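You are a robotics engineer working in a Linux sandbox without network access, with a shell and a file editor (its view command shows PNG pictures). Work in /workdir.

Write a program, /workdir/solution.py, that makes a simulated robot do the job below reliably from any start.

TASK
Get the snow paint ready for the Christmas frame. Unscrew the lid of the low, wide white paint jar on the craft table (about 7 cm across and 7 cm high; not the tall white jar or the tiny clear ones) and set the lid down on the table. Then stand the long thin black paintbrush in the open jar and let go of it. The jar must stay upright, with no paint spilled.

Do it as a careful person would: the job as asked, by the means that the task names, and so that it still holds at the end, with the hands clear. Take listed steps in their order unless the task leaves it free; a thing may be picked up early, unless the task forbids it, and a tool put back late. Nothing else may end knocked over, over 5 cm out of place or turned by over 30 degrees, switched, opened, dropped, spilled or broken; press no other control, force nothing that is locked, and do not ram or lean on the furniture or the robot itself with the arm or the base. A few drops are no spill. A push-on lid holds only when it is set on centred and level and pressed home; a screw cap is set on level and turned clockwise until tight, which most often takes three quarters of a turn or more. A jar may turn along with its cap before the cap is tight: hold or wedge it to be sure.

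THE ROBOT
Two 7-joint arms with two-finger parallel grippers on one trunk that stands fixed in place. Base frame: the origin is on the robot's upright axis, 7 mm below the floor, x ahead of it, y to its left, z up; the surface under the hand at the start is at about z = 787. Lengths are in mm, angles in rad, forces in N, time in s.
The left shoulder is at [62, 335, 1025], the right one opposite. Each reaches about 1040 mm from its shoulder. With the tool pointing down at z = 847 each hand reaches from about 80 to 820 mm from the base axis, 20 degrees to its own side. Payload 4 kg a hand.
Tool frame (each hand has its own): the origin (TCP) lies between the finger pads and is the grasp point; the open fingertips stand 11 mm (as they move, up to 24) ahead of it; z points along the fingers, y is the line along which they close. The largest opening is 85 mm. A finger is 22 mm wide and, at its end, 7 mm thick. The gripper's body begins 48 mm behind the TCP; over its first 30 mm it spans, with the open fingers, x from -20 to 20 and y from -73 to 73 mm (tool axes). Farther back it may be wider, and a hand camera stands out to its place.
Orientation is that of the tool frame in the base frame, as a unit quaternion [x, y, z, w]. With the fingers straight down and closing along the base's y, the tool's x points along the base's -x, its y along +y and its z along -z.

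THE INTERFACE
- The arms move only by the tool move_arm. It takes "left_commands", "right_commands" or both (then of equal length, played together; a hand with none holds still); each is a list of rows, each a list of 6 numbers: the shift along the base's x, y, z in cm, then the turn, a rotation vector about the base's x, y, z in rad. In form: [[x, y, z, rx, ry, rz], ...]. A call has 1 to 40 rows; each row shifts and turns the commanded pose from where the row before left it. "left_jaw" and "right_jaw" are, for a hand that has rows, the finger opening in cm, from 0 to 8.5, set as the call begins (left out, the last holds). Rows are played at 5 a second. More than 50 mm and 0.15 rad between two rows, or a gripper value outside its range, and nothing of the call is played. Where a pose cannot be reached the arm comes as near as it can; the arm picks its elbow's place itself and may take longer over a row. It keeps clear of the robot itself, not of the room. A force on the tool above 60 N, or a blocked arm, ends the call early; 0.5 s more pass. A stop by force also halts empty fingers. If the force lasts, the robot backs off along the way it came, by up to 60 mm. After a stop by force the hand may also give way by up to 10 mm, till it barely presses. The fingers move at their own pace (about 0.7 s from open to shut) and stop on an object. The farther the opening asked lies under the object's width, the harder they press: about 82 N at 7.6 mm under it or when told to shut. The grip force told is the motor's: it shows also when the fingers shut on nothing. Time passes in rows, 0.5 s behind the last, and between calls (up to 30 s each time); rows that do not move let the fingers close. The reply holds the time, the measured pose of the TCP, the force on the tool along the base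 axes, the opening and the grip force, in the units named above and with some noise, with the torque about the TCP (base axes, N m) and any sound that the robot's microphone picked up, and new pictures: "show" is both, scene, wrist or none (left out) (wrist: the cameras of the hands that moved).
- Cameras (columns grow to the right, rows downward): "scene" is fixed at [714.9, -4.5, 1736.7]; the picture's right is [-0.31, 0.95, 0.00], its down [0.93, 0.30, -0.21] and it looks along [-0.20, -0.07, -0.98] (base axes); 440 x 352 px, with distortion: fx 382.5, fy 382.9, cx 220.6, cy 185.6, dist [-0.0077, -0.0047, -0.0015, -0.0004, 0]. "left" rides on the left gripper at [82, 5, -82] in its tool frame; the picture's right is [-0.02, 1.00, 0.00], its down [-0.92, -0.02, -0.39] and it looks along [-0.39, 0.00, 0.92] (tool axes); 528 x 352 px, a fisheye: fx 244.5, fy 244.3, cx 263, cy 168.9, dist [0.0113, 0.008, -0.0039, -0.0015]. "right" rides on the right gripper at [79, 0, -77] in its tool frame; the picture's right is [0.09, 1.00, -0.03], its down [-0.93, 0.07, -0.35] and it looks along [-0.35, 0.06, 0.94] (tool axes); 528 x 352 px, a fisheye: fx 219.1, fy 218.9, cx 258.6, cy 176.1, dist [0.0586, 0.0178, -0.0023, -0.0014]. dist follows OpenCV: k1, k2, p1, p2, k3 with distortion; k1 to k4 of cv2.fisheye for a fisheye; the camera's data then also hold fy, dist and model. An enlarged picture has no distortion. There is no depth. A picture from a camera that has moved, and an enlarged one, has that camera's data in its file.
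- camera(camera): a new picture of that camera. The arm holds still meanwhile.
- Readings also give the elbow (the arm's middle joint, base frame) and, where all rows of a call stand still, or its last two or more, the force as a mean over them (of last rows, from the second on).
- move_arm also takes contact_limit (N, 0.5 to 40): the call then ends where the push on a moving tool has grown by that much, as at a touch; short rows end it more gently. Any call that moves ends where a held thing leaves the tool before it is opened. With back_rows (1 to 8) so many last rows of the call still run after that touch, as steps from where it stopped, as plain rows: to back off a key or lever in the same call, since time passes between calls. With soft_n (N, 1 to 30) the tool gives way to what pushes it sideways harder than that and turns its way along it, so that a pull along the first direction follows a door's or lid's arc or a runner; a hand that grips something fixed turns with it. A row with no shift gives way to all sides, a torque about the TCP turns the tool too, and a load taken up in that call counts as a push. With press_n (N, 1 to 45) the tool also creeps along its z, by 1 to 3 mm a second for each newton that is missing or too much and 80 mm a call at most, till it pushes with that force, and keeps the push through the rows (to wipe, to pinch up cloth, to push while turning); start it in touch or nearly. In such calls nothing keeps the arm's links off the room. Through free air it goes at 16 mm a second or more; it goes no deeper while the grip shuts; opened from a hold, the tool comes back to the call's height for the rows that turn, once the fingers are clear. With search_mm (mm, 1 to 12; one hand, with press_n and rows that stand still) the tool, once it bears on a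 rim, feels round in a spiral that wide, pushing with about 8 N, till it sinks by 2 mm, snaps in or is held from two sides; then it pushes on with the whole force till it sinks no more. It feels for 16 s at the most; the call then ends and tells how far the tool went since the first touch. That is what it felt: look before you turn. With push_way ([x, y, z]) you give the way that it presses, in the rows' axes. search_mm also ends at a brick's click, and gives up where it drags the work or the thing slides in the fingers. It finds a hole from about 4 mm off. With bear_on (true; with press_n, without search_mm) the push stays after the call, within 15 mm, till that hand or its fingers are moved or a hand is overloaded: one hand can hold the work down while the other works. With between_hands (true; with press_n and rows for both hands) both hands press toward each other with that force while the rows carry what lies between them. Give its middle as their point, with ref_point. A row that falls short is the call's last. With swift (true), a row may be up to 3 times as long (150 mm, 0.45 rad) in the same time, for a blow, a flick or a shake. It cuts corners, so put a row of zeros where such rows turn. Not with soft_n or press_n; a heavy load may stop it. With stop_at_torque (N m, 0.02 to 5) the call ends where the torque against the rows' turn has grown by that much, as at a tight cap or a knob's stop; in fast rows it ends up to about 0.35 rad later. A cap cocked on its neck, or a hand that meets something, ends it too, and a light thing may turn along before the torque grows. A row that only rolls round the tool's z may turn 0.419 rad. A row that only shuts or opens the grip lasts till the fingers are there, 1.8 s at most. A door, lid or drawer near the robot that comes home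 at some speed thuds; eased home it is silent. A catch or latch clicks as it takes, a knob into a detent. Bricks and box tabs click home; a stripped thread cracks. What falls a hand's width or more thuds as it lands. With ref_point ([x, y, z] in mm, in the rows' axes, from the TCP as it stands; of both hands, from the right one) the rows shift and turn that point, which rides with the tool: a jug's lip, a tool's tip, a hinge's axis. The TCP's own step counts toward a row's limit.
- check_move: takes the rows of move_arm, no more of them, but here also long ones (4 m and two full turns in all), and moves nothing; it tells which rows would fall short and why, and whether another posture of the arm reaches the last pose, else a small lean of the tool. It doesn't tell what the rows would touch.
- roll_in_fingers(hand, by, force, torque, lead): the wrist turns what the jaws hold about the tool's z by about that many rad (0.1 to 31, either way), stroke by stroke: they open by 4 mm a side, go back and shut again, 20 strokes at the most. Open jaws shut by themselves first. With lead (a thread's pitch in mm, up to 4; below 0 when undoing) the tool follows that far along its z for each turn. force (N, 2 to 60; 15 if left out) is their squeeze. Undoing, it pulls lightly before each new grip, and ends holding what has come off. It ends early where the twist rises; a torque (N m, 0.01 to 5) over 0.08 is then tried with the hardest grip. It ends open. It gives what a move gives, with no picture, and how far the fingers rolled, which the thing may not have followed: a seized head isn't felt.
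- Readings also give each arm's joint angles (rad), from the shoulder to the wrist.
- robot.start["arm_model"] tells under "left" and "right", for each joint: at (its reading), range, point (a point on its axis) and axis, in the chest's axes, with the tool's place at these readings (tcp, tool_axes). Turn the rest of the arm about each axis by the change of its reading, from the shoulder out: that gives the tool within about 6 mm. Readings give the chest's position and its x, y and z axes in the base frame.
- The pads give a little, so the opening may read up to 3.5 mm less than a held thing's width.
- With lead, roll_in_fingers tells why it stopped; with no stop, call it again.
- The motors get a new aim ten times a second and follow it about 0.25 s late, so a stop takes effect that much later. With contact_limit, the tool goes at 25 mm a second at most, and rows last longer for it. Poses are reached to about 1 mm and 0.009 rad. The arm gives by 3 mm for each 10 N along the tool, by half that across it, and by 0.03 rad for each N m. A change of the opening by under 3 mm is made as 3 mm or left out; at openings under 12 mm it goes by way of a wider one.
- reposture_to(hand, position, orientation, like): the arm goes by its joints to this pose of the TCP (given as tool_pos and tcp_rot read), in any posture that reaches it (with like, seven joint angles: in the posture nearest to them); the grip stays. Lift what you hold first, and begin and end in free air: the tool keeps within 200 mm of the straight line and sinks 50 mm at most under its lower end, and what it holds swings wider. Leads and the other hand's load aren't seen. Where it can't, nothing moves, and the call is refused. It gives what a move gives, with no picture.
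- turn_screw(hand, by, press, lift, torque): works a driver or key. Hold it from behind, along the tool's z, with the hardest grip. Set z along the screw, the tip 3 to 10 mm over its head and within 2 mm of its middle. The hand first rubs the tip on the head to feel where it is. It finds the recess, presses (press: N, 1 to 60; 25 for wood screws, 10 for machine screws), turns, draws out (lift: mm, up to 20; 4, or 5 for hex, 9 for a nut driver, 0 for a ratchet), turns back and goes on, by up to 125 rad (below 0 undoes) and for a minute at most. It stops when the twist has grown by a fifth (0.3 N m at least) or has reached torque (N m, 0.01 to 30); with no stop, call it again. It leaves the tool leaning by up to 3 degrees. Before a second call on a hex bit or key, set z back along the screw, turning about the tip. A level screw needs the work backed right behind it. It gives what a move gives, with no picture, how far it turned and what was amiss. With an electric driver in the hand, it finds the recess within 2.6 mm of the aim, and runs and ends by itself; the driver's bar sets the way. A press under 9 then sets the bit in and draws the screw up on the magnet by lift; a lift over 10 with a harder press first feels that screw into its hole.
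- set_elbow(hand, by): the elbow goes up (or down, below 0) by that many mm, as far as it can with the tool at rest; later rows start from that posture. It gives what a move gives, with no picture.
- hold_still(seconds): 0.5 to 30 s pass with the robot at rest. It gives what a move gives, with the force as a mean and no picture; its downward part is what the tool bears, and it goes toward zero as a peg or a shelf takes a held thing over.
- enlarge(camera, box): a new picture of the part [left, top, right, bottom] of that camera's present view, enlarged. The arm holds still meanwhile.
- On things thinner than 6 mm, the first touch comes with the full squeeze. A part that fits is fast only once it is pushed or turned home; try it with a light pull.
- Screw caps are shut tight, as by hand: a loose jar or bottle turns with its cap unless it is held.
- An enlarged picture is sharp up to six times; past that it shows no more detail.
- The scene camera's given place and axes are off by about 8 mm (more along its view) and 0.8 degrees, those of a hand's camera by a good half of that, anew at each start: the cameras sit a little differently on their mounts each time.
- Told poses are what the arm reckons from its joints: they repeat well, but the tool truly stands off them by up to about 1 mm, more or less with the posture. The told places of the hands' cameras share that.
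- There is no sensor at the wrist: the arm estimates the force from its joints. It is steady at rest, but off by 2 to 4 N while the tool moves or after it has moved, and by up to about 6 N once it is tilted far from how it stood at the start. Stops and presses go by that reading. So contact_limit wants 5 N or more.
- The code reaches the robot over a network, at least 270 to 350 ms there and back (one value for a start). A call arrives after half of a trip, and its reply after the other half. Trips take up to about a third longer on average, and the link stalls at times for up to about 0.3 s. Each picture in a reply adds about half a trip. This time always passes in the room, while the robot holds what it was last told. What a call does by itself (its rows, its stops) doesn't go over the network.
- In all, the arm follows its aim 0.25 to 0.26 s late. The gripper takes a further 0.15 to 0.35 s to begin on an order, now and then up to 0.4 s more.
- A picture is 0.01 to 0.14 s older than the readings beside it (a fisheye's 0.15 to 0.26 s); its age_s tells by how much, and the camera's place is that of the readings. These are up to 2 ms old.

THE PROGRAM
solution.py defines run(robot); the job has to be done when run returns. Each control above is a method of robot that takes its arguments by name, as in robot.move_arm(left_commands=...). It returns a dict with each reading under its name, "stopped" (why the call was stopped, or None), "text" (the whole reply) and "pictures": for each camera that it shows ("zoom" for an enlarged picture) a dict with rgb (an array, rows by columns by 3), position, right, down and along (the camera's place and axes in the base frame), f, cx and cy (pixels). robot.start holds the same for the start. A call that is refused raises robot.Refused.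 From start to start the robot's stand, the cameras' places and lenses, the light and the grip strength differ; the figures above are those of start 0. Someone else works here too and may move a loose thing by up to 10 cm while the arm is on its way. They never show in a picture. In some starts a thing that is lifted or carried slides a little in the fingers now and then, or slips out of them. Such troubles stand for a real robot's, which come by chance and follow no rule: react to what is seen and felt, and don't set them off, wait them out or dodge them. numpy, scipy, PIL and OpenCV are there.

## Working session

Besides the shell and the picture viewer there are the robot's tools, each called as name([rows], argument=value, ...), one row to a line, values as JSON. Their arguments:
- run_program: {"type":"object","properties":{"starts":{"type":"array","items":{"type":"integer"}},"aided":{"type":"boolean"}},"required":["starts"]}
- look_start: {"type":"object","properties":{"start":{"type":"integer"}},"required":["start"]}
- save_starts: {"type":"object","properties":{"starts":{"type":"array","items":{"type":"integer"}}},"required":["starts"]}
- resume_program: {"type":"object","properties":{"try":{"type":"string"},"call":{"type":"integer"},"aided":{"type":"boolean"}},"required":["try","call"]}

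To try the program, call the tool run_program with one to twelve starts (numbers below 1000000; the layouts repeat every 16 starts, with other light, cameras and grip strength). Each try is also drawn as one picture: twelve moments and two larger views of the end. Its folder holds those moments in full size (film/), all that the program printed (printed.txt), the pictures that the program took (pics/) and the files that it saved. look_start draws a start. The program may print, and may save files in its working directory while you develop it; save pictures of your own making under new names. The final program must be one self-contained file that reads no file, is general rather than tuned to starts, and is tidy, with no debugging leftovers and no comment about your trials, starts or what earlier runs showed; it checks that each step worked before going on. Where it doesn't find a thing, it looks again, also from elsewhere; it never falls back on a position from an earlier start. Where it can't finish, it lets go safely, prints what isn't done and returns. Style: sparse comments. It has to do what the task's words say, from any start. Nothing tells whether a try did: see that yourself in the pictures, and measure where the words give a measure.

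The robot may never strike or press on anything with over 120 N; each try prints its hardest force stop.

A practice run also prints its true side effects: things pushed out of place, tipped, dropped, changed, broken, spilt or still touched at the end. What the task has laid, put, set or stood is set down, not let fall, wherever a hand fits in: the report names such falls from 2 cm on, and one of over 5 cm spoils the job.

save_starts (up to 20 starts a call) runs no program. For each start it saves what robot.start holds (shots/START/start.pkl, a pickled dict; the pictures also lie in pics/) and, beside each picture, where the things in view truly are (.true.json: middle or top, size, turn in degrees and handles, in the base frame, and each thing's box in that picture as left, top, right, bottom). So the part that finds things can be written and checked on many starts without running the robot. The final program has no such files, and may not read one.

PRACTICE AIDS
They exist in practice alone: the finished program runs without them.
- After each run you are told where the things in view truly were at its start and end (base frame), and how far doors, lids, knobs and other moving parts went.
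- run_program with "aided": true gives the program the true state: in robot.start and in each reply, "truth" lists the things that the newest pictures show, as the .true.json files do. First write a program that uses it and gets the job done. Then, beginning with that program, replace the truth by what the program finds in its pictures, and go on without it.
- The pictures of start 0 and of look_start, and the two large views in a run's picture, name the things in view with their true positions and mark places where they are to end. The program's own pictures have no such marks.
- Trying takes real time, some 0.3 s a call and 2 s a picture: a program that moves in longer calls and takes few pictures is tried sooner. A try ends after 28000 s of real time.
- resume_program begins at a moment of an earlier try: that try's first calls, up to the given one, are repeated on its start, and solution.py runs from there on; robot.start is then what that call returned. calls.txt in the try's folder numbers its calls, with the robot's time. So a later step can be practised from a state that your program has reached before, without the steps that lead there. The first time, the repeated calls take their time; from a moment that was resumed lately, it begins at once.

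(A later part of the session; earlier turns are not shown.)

```bash
cd /workdir; python3 -c "
import pickle,json,glob
for s in range(20):
    d=pickle.load(open(f'shots/{s}/start.pkl','rb'))
    T={}
    for c in ['scene','left','right']:
        t=json.load(open(f'shots/{s}/pics/000_{c}.true.json'))
        for o in (t if isinstance(t,list) else t['things']): T[o['name']]=o
    print(s,d['left_tool_pos'],d['right_tool_pos'],d['pictures']['scene']['position'],d['pictures']['scene']['along'])
    for n,o in T.items(): print('    ',{k:v for k,v in o.items() if k!='box'})
"
```

```text
0 [451.6, 86.7, 1102.7] [404.3, -218.4, 1156.3] [ 714.9   -4.5 1736.7] [-0.1986 -0.0651 -0.9779]
     {'name': 'snow paint jar', 'centre': [584.0, -137.0, 816.0], 'size': [68.0, 66.0, 57.0], 'yaw': -105.0, 'tilt': 0, 'foot_top_z': [787.0, 844.0]}
     {'name': 'fine paintbrush', 'centre': [786.0, 32.0, 791.0], 'size': [180.0, 6.0, 6.0], 'yaw': 17.0, 'tilt': 9, 'foot_top_z': [787.0, 794.0]}
     {'name': 'snow paint jar lid', 'centre': [584.0, -137.0, 846.0], 'size': [65.0, 64.0, 16.0], 'yaw': -105.0, 'tilt': 0, 'foot_top_z': [838.0, 854.0]}
     {'name': 'clear wrapper', 'centre': [725.0, 60.0, 793.0], 'corners': [[757.0, 58.0, 795.0], [755.0, 74.0, 788.0], [691.0, 67.0, 788.0], [696.0, 42.0, 788.0]], 'top_z': 800.0, 'own_corners': [[691.0, 67.0, 788.0], [696.0, 42.0, 788.0], [757.0, 59.0, 788.0], [755.0, 74.0, 788.0]], 'lies_open': 0.72}
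     {'name': 'soft dusting brush', 'centre': [599.0, -309.0, 793.0], 'size': [170.0, 23.0, 11.0], 'yaw': -94.0, 'tilt': 9, 'foot_top_z': [786.0, 800.0]}
1 [424.0, 177.3, 1093.7] [424.7, -176.7, 1114.4] [ 791.   -23.1 1708.6] [-0.3087  0.0142 -0.951 ]
     {'name': 'snow paint jar', 'centre': [565.0, -51.0, 799.0], 'size': [68.0, 66.0, 57.0], 'yaw': -100.0, 'tilt': 0, 'foot_top_z': [770.0, 827.0]}
     {'name': 'fine paintbrush', 'centre': [749.0, 135.0, 774.0], 'size': [180.0, 6.0, 6.0], 'yaw': 25.0, 'tilt': 9, 'foot_top_z': [770.0, 777.0]}
     {'name': 'snow paint jar lid', 'centre': [565.0, -51.0, 829.0], 'size': [65.0, 64.0, 16.0], 'yaw': -100.0, 'tilt': 0, 'foot_top_z': [821.0, 837.0]}
     {'name': 'soft dusting brush', 'centre': [587.0, -210.0, 776.0], 'size': [170.0, 23.0, 11.0], 'yaw': -79.0, 'tilt': 9, 'foot_top_z': [769.0, 783.0]}
     {'name': 'flat paintbrush', 'centre': [650.0, -226.0, 775.0], 'size': [190.0, 14.0, 9.0], 'yaw': -88.0, 'tilt': 9, 'foot_top_z': [769.0, 781.0]}
     {'name': 'clear wrapper', 'centre': [685.0, 154.0, 776.0], 'corners': [[718.0, 157.0, 778.0], [713.0, 173.0, 771.0], [651.0, 157.0, 771.0], [660.0, 133.0, 771.0]], 'top_z': 783.0, 'own_corners': [[651.0, 157.0, 771.0], [660.0, 133.0, 771.0], [718.0, 158.0, 771.0], [713.0, 173.0, 771.0]], 'lies_open': 0.72}
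2 [445.9, 112.1, 1082.1] [461.4, -287.3, 1106.9] [ 798.4   31.1 1693. ] [-0.3248 -0.1569 -0.9327]
     {'name': 'snow paint jar', 'centre': [545.0, -193.0, 803.0], 'size': [68.0, 66.0, 57.0], 'yaw': -97.0, 'tilt': 0, 'foot_top_z': [775.0, 832.0]}
     {'name': 'fine paintbrush', 'centre': [755.0, -8.0, 778.0], 'size': [180.0, 6.0, 6.0], 'yaw': 17.0, 'tilt': 9, 'foot_top_z': [774.0, 781.0]}
     {'name': 'snow paint jar lid', 'centre': [545.0, -193.0, 833.0], 'size': [65.0, 64.0, 16.0], 'yaw': -97.0, 'tilt': 0, 'foot_top_z': [825.0, 841.0]}
     {'name': 'soft dusting brush', 'centre': [543.0, -357.0, 780.0], 'size': [170.0, 23.0, 11.0], 'yaw': -73.0, 'tilt': 9, 'foot_top_z': [773.0, 787.0]}
     {'name': 'flat paintbrush', 'centre': [630.0, -348.0, 779.0], 'size': [190.0, 14.0, 9.0], 'yaw': -88.0, 'tilt': 9, 'foot_top_z': [773.0, 785.0]}
     {'name': 'clear wrapper', 'centre': [693.0, 19.0, 780.0], 'corners': [[726.0, 17.0, 782.0], [723.0, 34.0, 775.0], [660.0, 27.0, 775.0], [665.0, 2.0, 775.0]], 'top_z': 787.0, 'own_corners': [[660.0, 27.0, 775.0], [665.0, 2.0, 775.0], [726.0, 19.0, 775.0], [723.0, 34.0, 775.0]], 'lies_open': 0.72}
     {'name': 'small sorting dish', 'centre': [754.0, -293.0, 787.0], 'size': [82.0, 80.0, 26.0], 'yaw': -36.0, 'tilt': 0, 'foot_top_z': [775.0, 800.0]}
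     {'name': 'sponge', 'centre': [729.0, -427.0, 791.0], 'corners': [[775.0, -455.0, 804.0], [772.0, -395.0, 778.0], [683.0, -399.0, 778.0], [686.0, -459.0, 792.0]], 'top_z': 806.0}
     {'name': 'fox card', 'centre': [681.0, 330.0, 775.0], 'size': [30.0, 14.0, 1.0], 'yaw': 117.0, 'tilt': 180, 'foot_top_z': [774.0, 776.0]}
3 [444.6, 117.6, 1128.6] [493.3, -229.3, 1058.9] [ 833.3  101.9 1704.4] [-0.3367 -0.1167 -0.9343]
     {'name': 'snow paint jar', 'centre': [601.0, -104.0, 813.0], 'size': [68.0, 66.0, 57.0], 'yaw': -113.0, 'tilt': 0, 'foot_top_z': [785.0, 842.0]}
     {'name': 'fine paintbrush', 'centre': [795.0, 68.0, 788.0], 'size': [180.0, 6.0, 6.0], 'yaw': 17.0, 'tilt': 9, 'foot_top_z': [784.0, 791.0]}
     {'name': 'snow paint jar lid', 'centre': [601.0, -104.0, 843.0], 'size': [65.0, 64.0, 16.0], 'yaw': -113.0, 'tilt': 0, 'foot_top_z': [835.0, 851.0]}
     {'name': 'soft dusting brush', 'centre': [592.0, -293.0, 790.0], 'size': [170.0, 23.0, 11.0], 'yaw': -49.0, 'tilt': 9, 'foot_top_z': [783.0, 797.0]}
     {'name': 'flat paintbrush', 'centre': [679.0, -264.0, 789.0], 'size': [190.0, 14.0, 9.0], 'yaw': -81.0, 'tilt': 9, 'foot_top_z': [783.0, 795.0]}
     {'name': 'small sorting dish', 'centre': [764.0, -190.0, 798.0], 'size': [80.0, 78.0, 27.0], 'yaw': -111.0, 'tilt': 0, 'foot_top_z': [785.0, 812.0]}
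     {'name': 'sponge', 'centre': [775.0, -370.0, 801.0], 'corners': [[828.0, -363.0, 788.0], [748.0, -324.0, 788.0], [722.0, -377.0, 788.0], [802.0, -417.0, 801.0]], 'top_z': 816.0}
     {'name': 'paste spatula', 'centre': [815.0, 9.0, 792.0], 'size': [248.0, 28.0, 15.0], 'yaw': -152.0, 'tilt': 0, 'foot_top_z': [784.0, 800.0]}
     {'name': 'clear wrapper', 'centre': [734.0, 95.0, 790.0], 'corners': [[766.0, 93.0, 792.0], [764.0, 110.0, 785.0], [700.0, 102.0, 785.0], [706.0, 77.0, 785.0]], 'top_z': 797.0, 'own_corners': [[700.0, 102.0, 785.0], [706.0, 77.0, 785.0], [767.0, 95.0, 785.0], [764.0, 110.0, 785.0]], 'lies_open': 0.72}
4 [451.0, 91.2, 1120.7] [411.4, -205.3, 1109.2] [ 794.6  156.  1701.7] [-0.2565 -0.2819 -0.9245]
     {'name': 'snow paint jar', 'centre': [613.0, -130.0, 817.0], 'size': [68.0, 66.0, 57.0], 'yaw': -94.0, 'tilt': 0, 'foot_top_z': [789.0, 846.0]}
     {'name': 'fine paintbrush', 'centre': [803.0, 41.0, 792.0], 'size': [180.0, 6.0, 6.0], 'yaw': 22.0, 'tilt': 9, 'foot_top_z': [788.0, 796.0]}
     {'name': 'snow paint jar lid', 'centre': [613.0, -130.0, 847.0], 'size': [65.0, 64.0, 16.0], 'yaw': -94.0, 'tilt': 0, 'foot_top_z': [839.0, 855.0]}
     {'name': 'soft dusting brush', 'centre': [622.0, -334.0, 794.0], 'size': [170.0, 23.0, 11.0], 'yaw': -51.0, 'tilt': 9, 'foot_top_z': [787.0, 801.0]}
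     {'name': 'flat paintbrush', 'centre': [667.0, -277.0, 793.0], 'size': [190.0, 14.0, 9.0], 'yaw': -54.0, 'tilt': 9, 'foot_top_z': [788.0, 799.0]}
     {'name': 'clear wrapper', 'centre': [740.0, 63.0, 794.0], 'corners': [[773.0, 64.0, 796.0], [769.0, 80.0, 789.0], [706.0, 68.0, 789.0], [713.0, 43.0, 789.0]], 'top_z': 801.0, 'own_corners': [[706.0, 68.0, 789.0], [713.0, 43.0, 789.0], [773.0, 66.0, 789.0], [769.0, 80.0, 789.0]], 'lies_open': 0.72}
5 [438.0, 140.6, 1124.1] [433.6, -152.3, 1112.7] [ 694.2  102.3 1741. ] [-0.1845 -0.0931 -0.9784]
     {'name': 'snow paint jar', 'centre': [577.0, -66.0, 806.0], 'size': [68.0, 66.0, 57.0], 'yaw': -89.0, 'tilt': 0, 'foot_top_z': [778.0, 835.0]}
     {'name': 'fine paintbrush', 'centre': [774.0, 149.0, 781.0], 'size': [180.0, 6.0, 6.0], 'yaw': 24.0, 'tilt': 9, 'foot_top_z': [777.0, 785.0]}
     {'name': 'snow paint jar lid', 'centre': [577.0, -66.0, 836.0], 'size': [65.0, 64.0, 16.0], 'yaw': -89.0, 'tilt': 0, 'foot_top_z': [828.0, 844.0]}
     {'name': 'soft dusting brush', 'centre': [616.0, -233.0, 783.0], 'size': [170.0, 23.0, 11.0], 'yaw': -75.0, 'tilt': 9, 'foot_top_z': [776.0, 790.0]}
     {'name': 'flat paintbrush', 'centre': [683.0, -212.0, 782.0], 'size': [190.0, 14.0, 9.0], 'yaw': -88.0, 'tilt': 9, 'foot_top_z': [777.0, 788.0]}
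     {'name': 'clear wrapper', 'centre': [710.0, 169.0, 783.0], 'corners': [[742.0, 171.0, 785.0], [738.0, 187.0, 778.0], [676.0, 172.0, 778.0], [684.0, 148.0, 778.0]], 'top_z': 790.0, 'own_corners': [[676.0, 172.0, 778.0], [684.0, 148.0, 778.0], [742.0, 172.0, 778.0], [738.0, 187.0, 778.0]], 'lies_open': 0.72}
6 [430.1, 162.7, 1122.7] [480.3, -254.8, 1074.2] [ 779.4   29.8 1739.4] [-0.2696 -0.0417 -0.9621]
     {'name': 'snow paint jar', 'centre': [582.0, -87.0, 808.0], 'size': [68.0, 66.0, 57.0], 'yaw': -102.0, 'tilt': 0, 'foot_top_z': [780.0, 837.0]}
     {'name': 'fine paintbrush', 'centre': [750.0, 157.0, 783.0], 'size': [180.0, 6.0, 6.0], 'yaw': 29.0, 'tilt': 9, 'foot_top_z': [779.0, 787.0]}
     {'name': 'snow paint jar lid', 'centre': [582.0, -87.0, 838.0], 'size': [65.0, 64.0, 16.0], 'yaw': -102.0, 'tilt': 0, 'foot_top_z': [830.0, 846.0]}
     {'name': 'soft dusting brush', 'centre': [678.0, -261.0, 785.0], 'size': [170.0, 23.0, 11.0], 'yaw': -71.0, 'tilt': 9, 'foot_top_z': [778.0, 792.0]}
     {'name': 'flat paintbrush', 'centre': [694.0, -165.0, 784.0], 'size': [190.0, 14.0, 9.0], 'yaw': -71.0, 'tilt': 9, 'foot_top_z': [779.0, 790.0]}
     {'name': 'clear wrapper', 'centre': [685.0, 172.0, 785.0], 'corners': [[717.0, 177.0, 787.0], [711.0, 192.0, 780.0], [651.0, 172.0, 780.0], [661.0, 149.0, 780.0]], 'top_z': 792.0, 'own_corners': [[651.0, 172.0, 780.0], [661.0, 149.0, 780.0], [717.0, 178.0, 780.0], [711.0, 192.0, 780.0]], 'lies_open': 0.72}
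     {'name': 'sponge', 'centre': [820.0, -274.0, 796.0], 'corners': [[873.0, -261.0, 783.0], [789.0, -230.0, 783.0], [768.0, -286.0, 783.0], [852.0, -317.0, 797.0]], 'top_z': 811.0}
7 [434.5, 150.1, 1114.5] [433.4, -154.2, 1073.8] [ 684.3  -93.5 1747.7] [-0.1893  0.2016 -0.961 ]
     {'name': 'snow paint jar', 'centre': [574.0, -53.0, 815.0], 'size': [68.0, 66.0, 57.0], 'yaw': -81.0, 'tilt': 0, 'foot_top_z': [787.0, 844.0]}
     {'name': 'fine paintbrush', 'centre': [762.0, 177.0, 790.0], 'size': [180.0, 6.0, 6.0], 'yaw': 25.0, 'tilt': 9, 'foot_top_z': [786.0, 794.0]}
     {'name': 'snow paint jar lid', 'centre': [574.0, -53.0, 845.0], 'size': [65.0, 64.0, 16.0], 'yaw': -81.0, 'tilt': 0, 'foot_top_z': [837.0, 853.0]}
     {'name': 'soft dusting brush', 'centre': [644.0, -252.0, 792.0], 'size': [170.0, 23.0, 11.0], 'yaw': -89.0, 'tilt': 9, 'foot_top_z': [785.0, 800.0]}
     {'name': 'flat paintbrush', 'centre': [675.0, -146.0, 792.0], 'size': [190.0, 14.0, 9.0], 'yaw': -74.0, 'tilt': 9, 'foot_top_z': [786.0, 797.0]}
     {'name': 'clear wrapper', 'centre': [698.0, 196.0, 792.0], 'corners': [[730.0, 198.0, 794.0], [726.0, 215.0, 788.0], [664.0, 199.0, 787.0], [672.0, 175.0, 787.0]], 'top_z': 800.0, 'own_corners': [[664.0, 199.0, 787.0], [672.0, 175.0, 787.0], [730.0, 200.0, 787.0], [726.0, 215.0, 788.0]], 'lies_open': 0.72}
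     {'name': 'paste spatula', 'centre': [790.0, 122.0, 794.0], 'size': [248.0, 28.0, 15.0], 'yaw': -144.0, 'tilt': 0, 'foot_top_z': [787.0, 802.0]}
     {'name': 'small sorting dish', 'centre': [762.0, -24.0, 800.0], 'size': [90.0, 87.0, 25.0], 'yaw': -129.0, 'tilt': 0, 'foot_top_z': [787.0, 812.0]}
8 [448.7, 100.1, 1116.8] [420.8, -185.0, 1093.8] [ 659.1  242.8 1692.9] [-0.0623 -0.3802 -0.9228]
     {'name': 'snow paint jar', 'centre': [640.0, -113.0, 814.0], 'size': [68.0, 66.0, 57.0], 'yaw': -80.0, 'tilt': 0, 'foot_top_z': [785.0, 842.0]}
     {'name': 'fine paintbrush', 'centre': [824.0, 65.0, 788.0], 'size': [180.0, 6.0, 6.0], 'yaw': 22.0, 'tilt': 9, 'foot_top_z': [785.0, 792.0]}
     {'name': 'snow paint jar lid', 'centre': [640.0, -113.0, 843.0], 'size': [65.0, 64.0, 16.0], 'yaw': -80.0, 'tilt': 0, 'foot_top_z': [835.0, 851.0]}
     {'name': 'soft dusting brush', 'centre': [650.0, -295.0, 791.0], 'size': [170.0, 23.0, 11.0], 'yaw': -101.0, 'tilt': 9, 'foot_top_z': [783.0, 798.0]}
     {'name': 'flat paintbrush', 'centre': [742.0, -248.0, 790.0], 'size': [190.0, 14.0, 9.0], 'yaw': -75.0, 'tilt': 9, 'foot_top_z': [784.0, 795.0]}
9 [437.3, 142.5, 1095.3] [496.2, -221.9, 1057.4] [ 825.6  156.8 1695.7] [-0.3047 -0.1474 -0.941 ]
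     {'name': 'snow paint jar', 'centre': [640.0, -107.0, 800.0], 'size': [68.0, 66.0, 57.0], 'yaw': -77.0, 'tilt': 0, 'foot_top_z': [771.0, 828.0]}
     {'name': 'fine paintbrush', 'centre': [793.0, 138.0, 775.0], 'size': [180.0, 6.0, 6.0], 'yaw': 29.0, 'tilt': 9, 'foot_top_z': [771.0, 778.0]}
     {'name': 'snow paint jar lid', 'centre': [640.0, -107.0, 830.0], 'size': [65.0, 64.0, 16.0], 'yaw': -77.0, 'tilt': 0, 'foot_top_z': [822.0, 838.0]}
     {'name': 'soft dusting brush', 'centre': [715.0, -279.0, 777.0], 'size': [170.0, 23.0, 11.0], 'yaw': -77.0, 'tilt': 9, 'foot_top_z': [770.0, 784.0]}
     {'name': 'flat paintbrush', 'centre': [752.0, -227.0, 776.0], 'size': [190.0, 14.0, 9.0], 'yaw': -75.0, 'tilt': 9, 'foot_top_z': [770.0, 782.0]}
     {'name': 'clear wrapper', 'centre': [727.0, 153.0, 777.0], 'corners': [[759.0, 157.0, 779.0], [754.0, 173.0, 772.0], [693.0, 153.0, 772.0], [703.0, 130.0, 772.0]], 'top_z': 784.0, 'own_corners': [[693.0, 153.0, 772.0], [703.0, 130.0, 772.0], [759.0, 159.0, 772.0], [754.0, 173.0, 772.0]], 'lies_open': 0.72}
10 [430.7, 161.1, 1088.0] [459.8, -289.9, 1053.3] [ 684.8 -169.6 1761. ] [-0.1122  0.2323 -0.9662]
     {'name': 'snow paint jar', 'centre': [660.0, -124.0, 799.0], 'size': [68.0, 66.0, 57.0], 'yaw': -94.0, 'tilt': 0, 'foot_top_z': [770.0, 827.0]}
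     {'name': 'fine paintbrush', 'centre': [852.0, 82.0, 773.0], 'size': [180.0, 6.0, 6.0], 'yaw': 18.0, 'tilt': 9, 'foot_top_z': [770.0, 777.0]}
     {'name': 'snow paint jar lid', 'centre': [660.0, -124.0, 829.0], 'size': [65.0, 64.0, 16.0], 'yaw': -94.0, 'tilt': 0, 'foot_top_z': [821.0, 837.0]}
     {'name': 'soft dusting brush', 'centre': [676.0, -314.0, 776.0], 'size': [170.0, 23.0, 11.0], 'yaw': -71.0, 'tilt': 9, 'foot_top_z': [768.0, 783.0]}
     {'name': 'sponge', 'centre': [776.0, -378.0, 786.0], 'corners': [[821.0, -408.0, 773.0], [787.0, -325.0, 773.0], [732.0, -348.0, 773.0], [766.0, -431.0, 799.0]], 'top_z': 802.0}
     {'name': 'flat paintbrush', 'centre': [771.0, -211.0, 775.0], 'size': [190.0, 14.0, 9.0], 'yaw': -144.0, 'tilt': 9, 'foot_top_z': [769.0, 780.0]}
11 [426.1, 170.6, 1122.8] [423.1, -180.2, 1102.3] [ 844.2  190.2 1684.5] [-0.374  -0.1518 -0.9149]
     {'name': 'snow paint jar', 'centre': [585.0, -64.0, 809.0], 'size': [68.0, 66.0, 57.0], 'yaw': -90.0, 'tilt': 0, 'foot_top_z': [781.0, 838.0]}
     {'name': 'fine paintbrush', 'centre': [752.0, 160.0, 784.0], 'size': [180.0, 6.0, 6.0], 'yaw': 26.0, 'tilt': 9, 'foot_top_z': [780.0, 788.0]}
     {'name': 'snow paint jar lid', 'centre': [585.0, -64.0, 839.0], 'size': [65.0, 64.0, 16.0], 'yaw': -90.0, 'tilt': 0, 'foot_top_z': [831.0, 847.0]}
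     {'name': 'soft dusting brush', 'centre': [611.0, -225.0, 786.0], 'size': [170.0, 23.0, 11.0], 'yaw': -55.0, 'tilt': 9, 'foot_top_z': [779.0, 794.0]}
     {'name': 'flat paintbrush', 'centre': [665.0, -216.0, 785.0], 'size': [190.0, 14.0, 9.0], 'yaw': -58.0, 'tilt': 9, 'foot_top_z': [780.0, 791.0]}
     {'name': 'clear wrapper', 'centre': [688.0, 178.0, 786.0], 'corners': [[720.0, 181.0, 788.0], [715.0, 197.0, 781.0], [654.0, 181.0, 781.0], [662.0, 157.0, 781.0]], 'top_z': 794.0, 'own_corners': [[654.0, 181.0, 781.0], [662.0, 157.0, 781.0], [720.0, 183.0, 781.0], [715.0, 197.0, 781.0]], 'lies_open': 0.72}
12 [453.3, 78.1, 1053.4] [398.5, -229.4, 1110.2] [ 738.4  -45.9 1724.7] [-0.1979 -0.0239 -0.9799]
     {'name': 'snow paint jar', 'centre': [613.0, -146.0, 800.0], 'size': [68.0, 66.0, 57.0], 'yaw': -111.0, 'tilt': 0, 'foot_top_z': [772.0, 829.0]}
     {'name': 'fine paintbrush', 'centre': [803.0, 17.0, 775.0], 'size': [180.0, 6.0, 6.0], 'yaw': 18.0, 'tilt': 9, 'foot_top_z': [771.0, 779.0]}
     {'name': 'snow paint jar lid', 'centre': [613.0, -146.0, 830.0], 'size': [65.0, 64.0, 16.0], 'yaw': -111.0, 'tilt': 0, 'foot_top_z': [822.0, 838.0]}
     {'name': 'clear wrapper', 'centre': [741.0, 43.0, 777.0], 'corners': [[774.0, 42.0, 779.0], [771.0, 58.0, 772.0], [707.0, 50.0, 772.0], [713.0, 25.0, 772.0]], 'top_z': 785.0, 'own_corners': [[707.0, 50.0, 772.0], [713.0, 25.0, 772.0], [774.0, 44.0, 772.0], [771.0, 58.0, 772.0]], 'lies_open': 0.72}
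     {'name': 'paste spatula', 'centre': [823.0, -42.0, 779.0], 'size': [248.0, 28.0, 15.0], 'yaw': -151.0, 'tilt': 0, 'foot_top_z': [771.0, 787.0]}
13 [357.0, 117.4, 1153.2] [349.5, -138.7, 1155.8] [ 582.3   65.9 1749.9] [-0.0682 -0.1268 -0.9896]
     {'name': 'snow paint jar', 'centre': [562.0, -90.0, 814.0], 'size': [68.0, 66.0, 57.0], 'yaw': -87.0, 'tilt': 0, 'foot_top_z': [786.0, 843.0]}
     {'name': 'fine paintbrush', 'centre': [764.0, 95.0, 789.0], 'size': [180.0, 6.0, 6.0], 'yaw': 21.0, 'tilt': 9, 'foot_top_z': [785.0, 793.0]}
     {'name': 'snow paint jar lid', 'centre': [562.0, -90.0, 844.0], 'size': [65.0, 64.0, 16.0], 'yaw': -87.0, 'tilt': 0, 'foot_top_z': [836.0, 852.0]}
14 [445.4, 112.9, 1087.4] [392.8, -239.6, 1126.6] [ 768.3  -34.2 1723.1] [-0.2628  0.0217 -0.9646]
     {'name': 'snow paint jar', 'centre': [621.0, -170.0, 804.0], 'size': [68.0, 66.0, 57.0], 'yaw': -88.0, 'tilt': 0, 'foot_top_z': [776.0, 833.0]}
     {'name': 'fine paintbrush', 'centre': [803.0, 22.0, 779.0], 'size': [180.0, 6.0, 6.0], 'yaw': 19.0, 'tilt': 9, 'foot_top_z': [775.0, 783.0]}
     {'name': 'snow paint jar lid', 'centre': [621.0, -170.0, 834.0], 'size': [65.0, 64.0, 16.0], 'yaw': -88.0, 'tilt': 0, 'foot_top_z': [826.0, 842.0]}
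     {'name': 'clear wrapper', 'centre': [741.0, 47.0, 781.0], 'corners': [[773.0, 46.0, 783.0], [770.0, 63.0, 776.0], [707.0, 53.0, 776.0], [713.0, 29.0, 776.0]], 'top_z': 788.0, 'own_corners': [[707.0, 53.0, 776.0], [713.0, 29.0, 776.0], [774.0, 48.0, 776.0], [770.0, 63.0, 776.0]], 'lies_open': 0.72}
     {'name': 'soft dusting brush', 'centre': [623.0, -372.0, 781.0], 'size': [170.0, 23.0, 11.0], 'yaw': -88.0, 'tilt': 9, 'foot_top_z': [774.0, 788.0]}
15 [433.0, 155.0, 1119.1] [483.6, -247.5, 1074.9] [ 783.  -183.2 1728.4] [-0.2853  0.261  -0.9222]
     {'name': 'snow paint jar', 'centre': [598.0, -105.0, 814.0], 'size': [68.0, 66.0, 57.0], 'yaw': -111.0, 'tilt': 0, 'foot_top_z': [785.0, 842.0]}
     {'name': 'fine paintbrush', 'centre': [778.0, 113.0, 789.0], 'size': [180.0, 6.0, 6.0], 'yaw': 21.0, 'tilt': 9, 'foot_top_z': [785.0, 792.0]}
     {'name': 'snow paint jar lid', 'centre': [598.0, -105.0, 844.0], 'size': [65.0, 64.0, 16.0], 'yaw': -111.0, 'tilt': 0, 'foot_top_z': [836.0, 852.0]}
     {'name': 'soft dusting brush', 'centre': [589.0, -228.0, 791.0], 'size': [170.0, 23.0, 11.0], 'yaw': -127.0, 'tilt': 9, 'foot_top_z': [784.0, 798.0]}
     {'name': 'flat paintbrush', 'centre': [676.0, -234.0, 790.0], 'size': [190.0, 14.0, 9.0], 'yaw': -84.0, 'tilt': 9, 'foot_top_z': [784.0, 796.0]}
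     {'name': 'sponge', 'centre': [773.0, -334.0, 802.0], 'corners': [[818.0, -364.0, 814.0], [817.0, -304.0, 789.0], [727.0, -305.0, 789.0], [728.0, -365.0, 803.0]], 'top_z': 817.0}
     {'name': 'clear wrapper', 'centre': [716.0, 136.0, 791.0], 'corners': [[748.0, 137.0, 793.0], [745.0, 153.0, 786.0], [682.0, 142.0, 786.0], [688.0, 117.0, 786.0]], 'top_z': 798.0, 'own_corners': [[682.0, 142.0, 786.0], [688.0, 117.0, 786.0], [748.0, 138.0, 786.0], [745.0, 153.0, 786.0]], 'lies_open': 0.72}
     {'name': 'small sorting dish', 'centre': [798.0, -88.0, 798.0], 'size': [80.0, 78.0, 26.0], 'yaw': -122.0, 'tilt': 0, 'foot_top_z': [785.0, 811.0]}
16 [440.7, 130.6, 1105.0] [461.6, -288.1, 1102.0] [ 674.3 -109.1 1755.9] [-0.1593  0.0022 -0.9872]
     {'name': 'snow paint jar', 'centre': [584.0, -137.0, 816.0], 'size': [68.0, 66.0, 57.0], 'yaw': -105.0, 'tilt': 0, 'foot_top_z': [787.0, 844.0]}
     {'name': 'fine paintbrush', 'centre': [786.0, 32.0, 791.0], 'size': [180.0, 6.0, 6.0], 'yaw': 17.0, 'tilt': 9, 'foot_top_z': [787.0, 794.0]}
     {'name': 'snow paint jar lid', 'centre': [584.0, -137.0, 846.0], 'size': [65.0, 64.0, 16.0], 'yaw': -105.0, 'tilt': 0, 'foot_top_z': [838.0, 854.0]}
     {'name': 'soft dusting brush', 'centre': [599.0, -309.0, 793.0], 'size': [170.0, 23.0, 11.0], 'yaw': -94.0, 'tilt': 9, 'foot_top_z': [786.0, 800.0]}
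     {'name': 'flat paintbrush', 'centre': [672.0, -322.0, 792.0], 'size': [190.0, 14.0, 9.0], 'yaw': -87.0, 'tilt': 9, 'foot_top_z': [786.0, 798.0]}
     {'name': 'small sorting dish', 'centre': [715.0, -163.0, 800.0], 'size': [87.0, 85.0, 24.0], 'yaw': -78.0, 'tilt': 0, 'foot_top_z': [787.0, 812.0]}
     {'name': 'clear wrapper', 'centre': [725.0, 60.0, 793.0], 'corners': [[757.0, 58.0, 795.0], [755.0, 74.0, 788.0], [691.0, 67.0, 788.0], [696.0, 42.0, 788.0]], 'top_z': 800.0, 'own_corners': [[691.0, 67.0, 788.0], [696.0, 42.0, 788.0], [757.0, 59.0, 788.0], [755.0, 74.0, 788.0]], 'lies_open': 0.72}
     {'name': 'sponge', 'centre': [761.0, -400.0, 804.0], 'corners': [[807.0, -427.0, 791.0], [768.0, -347.0, 791.0], [714.0, -373.0, 791.0], [753.0, -454.0, 804.0]], 'top_z': 819.0}
17 [490.0, 234.4, 1047.0] [415.1, -198.2, 1113.3] [ 818.6  -95.6 1686.8] [-0.3512  0.1064 -0.9302]
     {'name': 'snow paint jar', 'centre': [565.0, -51.0, 799.0], 'size': [68.0, 66.0, 57.0], 'yaw': -100.0, 'tilt': 0, 'foot_top_z': [770.0, 827.0]}
     {'name': 'fine paintbrush', 'centre': [749.0, 135.0, 774.0], 'size': [180.0, 6.0, 6.0], 'yaw': 25.0, 'tilt': 9, 'foot_top_z': [770.0, 777.0]}
     {'name': 'clear wrapper', 'centre': [685.0, 154.0, 776.0], 'corners': [[718.0, 157.0, 778.0], [713.0, 173.0, 771.0], [651.0, 157.0, 771.0], [660.0, 133.0, 771.0]], 'top_z': 783.0, 'own_corners': [[651.0, 157.0, 771.0], [660.0, 133.0, 771.0], [718.0, 158.0, 771.0], [713.0, 173.0, 771.0]], 'lies_open': 0.72}
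     {'name': 'snow paint jar lid', 'centre': [565.0, -51.0, 829.0], 'size': [65.0, 64.0, 16.0], 'yaw': -100.0, 'tilt': 0, 'foot_top_z': [821.0, 837.0]}
     {'name': 'fox card', 'centre': [599.0, 470.0, 771.0], 'size': [30.0, 14.0, 1.0], 'yaw': -4.0, 'tilt': 0, 'foot_top_z': [770.0, 772.0]}
     {'name': 'soft dusting brush', 'centre': [587.0, -210.0, 776.0], 'size': [170.0, 23.0, 11.0], 'yaw': -79.0, 'tilt': 9, 'foot_top_z': [769.0, 783.0]}
     {'name': 'paste spatula', 'centre': [777.0, 80.0, 778.0], 'size': [248.0, 28.0, 15.0], 'yaw': -144.0, 'tilt': 0, 'foot_top_z': [770.0, 785.0]}
     {'name': 'flat paintbrush', 'centre': [650.0, -226.0, 775.0], 'size': [190.0, 14.0, 9.0], 'yaw': -88.0, 'tilt': 9, 'foot_top_z': [769.0, 781.0]}
     {'name': 'Christmas frame', 'centre': [800.0, 309.0, 785.0], 'size': [218.0, 218.0, 29.0], 'yaw': -84.0, 'tilt': 0, 'foot_top_z': [770.0, 799.0]}
     {'name': 'paper deer cutout', 'centre': [714.0, 466.0, 771.0], 'size': [70.0, 38.0, 0.0], 'yaw': 26.0, 'tilt': 1, 'foot_top_z': [770.0, 772.0]}
     {'name': 'frosted paper sprig', 'centre': [690.0, 484.0, 771.0], 'size': [49.0, 24.0, 0.0], 'yaw': 48.0, 'tilt': 0, 'foot_top_z': [770.0, 771.0]}
18 [452.9, 79.1, 1047.8] [391.4, -240.8, 1113.4] [ 643.1  -15.7 1731.4] [-0.1601 -0.094  -0.9826]
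     {'name': 'snow paint jar', 'centre': [545.0, -193.0, 803.0], 'size': [68.0, 66.0, 57.0], 'yaw': -97.0, 'tilt': 0, 'foot_top_z': [775.0, 832.0]}
     {'name': 'fine paintbrush', 'centre': [755.0, -8.0, 778.0], 'size': [180.0, 6.0, 6.0], 'yaw': 17.0, 'tilt': 9, 'foot_top_z': [774.0, 781.0]}
     {'name': 'snow paint jar lid', 'centre': [545.0, -193.0, 833.0], 'size': [65.0, 64.0, 16.0], 'yaw': -97.0, 'tilt': 0, 'foot_top_z': [825.0, 841.0]}
     {'name': 'clear wrapper', 'centre': [693.0, 20.0, 780.0], 'corners': [[726.0, 18.0, 782.0], [723.0, 34.0, 775.0], [660.0, 27.0, 775.0], [665.0, 2.0, 775.0]], 'top_z': 787.0, 'own_corners': [[660.0, 27.0, 775.0], [665.0, 2.0, 775.0], [726.0, 19.0, 775.0], [723.0, 34.0, 775.0]], 'lies_open': 0.72}
     {'name': 'soft dusting brush', 'centre': [543.0, -357.0, 780.0], 'size': [170.0, 23.0, 11.0], 'yaw': -73.0, 'tilt': 9, 'foot_top_z': [773.0, 787.0]}
     {'name': 'paste spatula', 'centre': [774.0, -67.0, 782.0], 'size': [248.0, 28.0, 15.0], 'yaw': -152.0, 'tilt': 0, 'foot_top_z': [774.0, 790.0]}
     {'name': 'flat paintbrush', 'centre': [630.0, -348.0, 779.0], 'size': [190.0, 14.0, 9.0], 'yaw': -87.0, 'tilt': 9, 'foot_top_z': [773.0, 785.0]}
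     {'name': 'fox card', 'centre': [681.0, 330.0, 775.0], 'size': [30.0, 14.0, 1.0], 'yaw': 117.0, 'tilt': 180, 'foot_top_z': [774.0, 776.0]}
19 [438.7, 137.6, 1061.4] [404.4, -218.6, 1150.3] [ 720.7   26.8 1741.7] [-0.19   -0.0842 -0.9782]
     {'name': 'snow paint jar', 'centre': [601.0, -104.0, 813.0], 'size': [68.0, 66.0, 57.0], 'yaw': -113.0, 'tilt': 0, 'foot_top_z': [785.0, 842.0]}
     {'name': 'fine paintbrush', 'centre': [795.0, 68.0, 788.0], 'size': [180.0, 6.0, 6.0], 'yaw': 17.0, 'tilt': 9, 'foot_top_z': [784.0, 791.0]}
     {'name': 'snow paint jar lid', 'centre': [601.0, -104.0, 843.0], 'size': [65.0, 64.0, 16.0], 'yaw': -113.0, 'tilt': 0, 'foot_top_z': [835.0, 851.0]}
     {'name': 'clear wrapper', 'centre': [734.0, 95.0, 790.0], 'corners': [[766.0, 93.0, 792.0], [764.0, 110.0, 785.0], [700.0, 102.0, 785.0], [706.0, 77.0, 785.0]], 'top_z': 797.0, 'own_corners': [[700.0, 102.0, 785.0], [706.0, 77.0, 785.0], [767.0, 95.0, 785.0], [764.0, 110.0, 785.0]], 'lies_open': 0.72}
     {'name': 'soft dusting brush', 'centre': [592.0, -293.0, 790.0], 'size': [170.0, 23.0, 11.0], 'yaw': -49.0, 'tilt': 9, 'foot_top_z': [783.0, 797.0]}
     {'name': 'paste spatula', 'centre': [815.0, 9.0, 792.0], 'size': [248.0, 28.0, 15.0], 'yaw': -152.0, 'tilt': 0, 'foot_top_z': [784.0, 800.0]}
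```

```bash
cd /workdir; mkdir -p v; python3 -c "
import pickle,cv2,numpy as np
ims=[pickle.load(open(f'shots/{s}/start.pkl','rb'))['pictures']['scene']['rgb'] for s in range(16)]
M=np.vstack([np.hstack(ims[i*4:i*4+4]) for i in range(4)])
cv2.imwrite('v/scenes.png',M[...,::-1])
d=pickle.load(open('shots/3/start.pkl','rb'))['pictures']
cv2.imwrite('v/a.png',cv2.resize(d['scene']['rgb'][...,::-1],None,fx=3,fy=3,interpolation=cv2.INTER_CUBIC))
cv2.imwrite('v/b.png',cv2.resize(d['left']['rgb'][...,::-1],None,fx=3,fy=3,interpolation=cv2.INTER_CUBIC))
"
```

```text
(no output)
```

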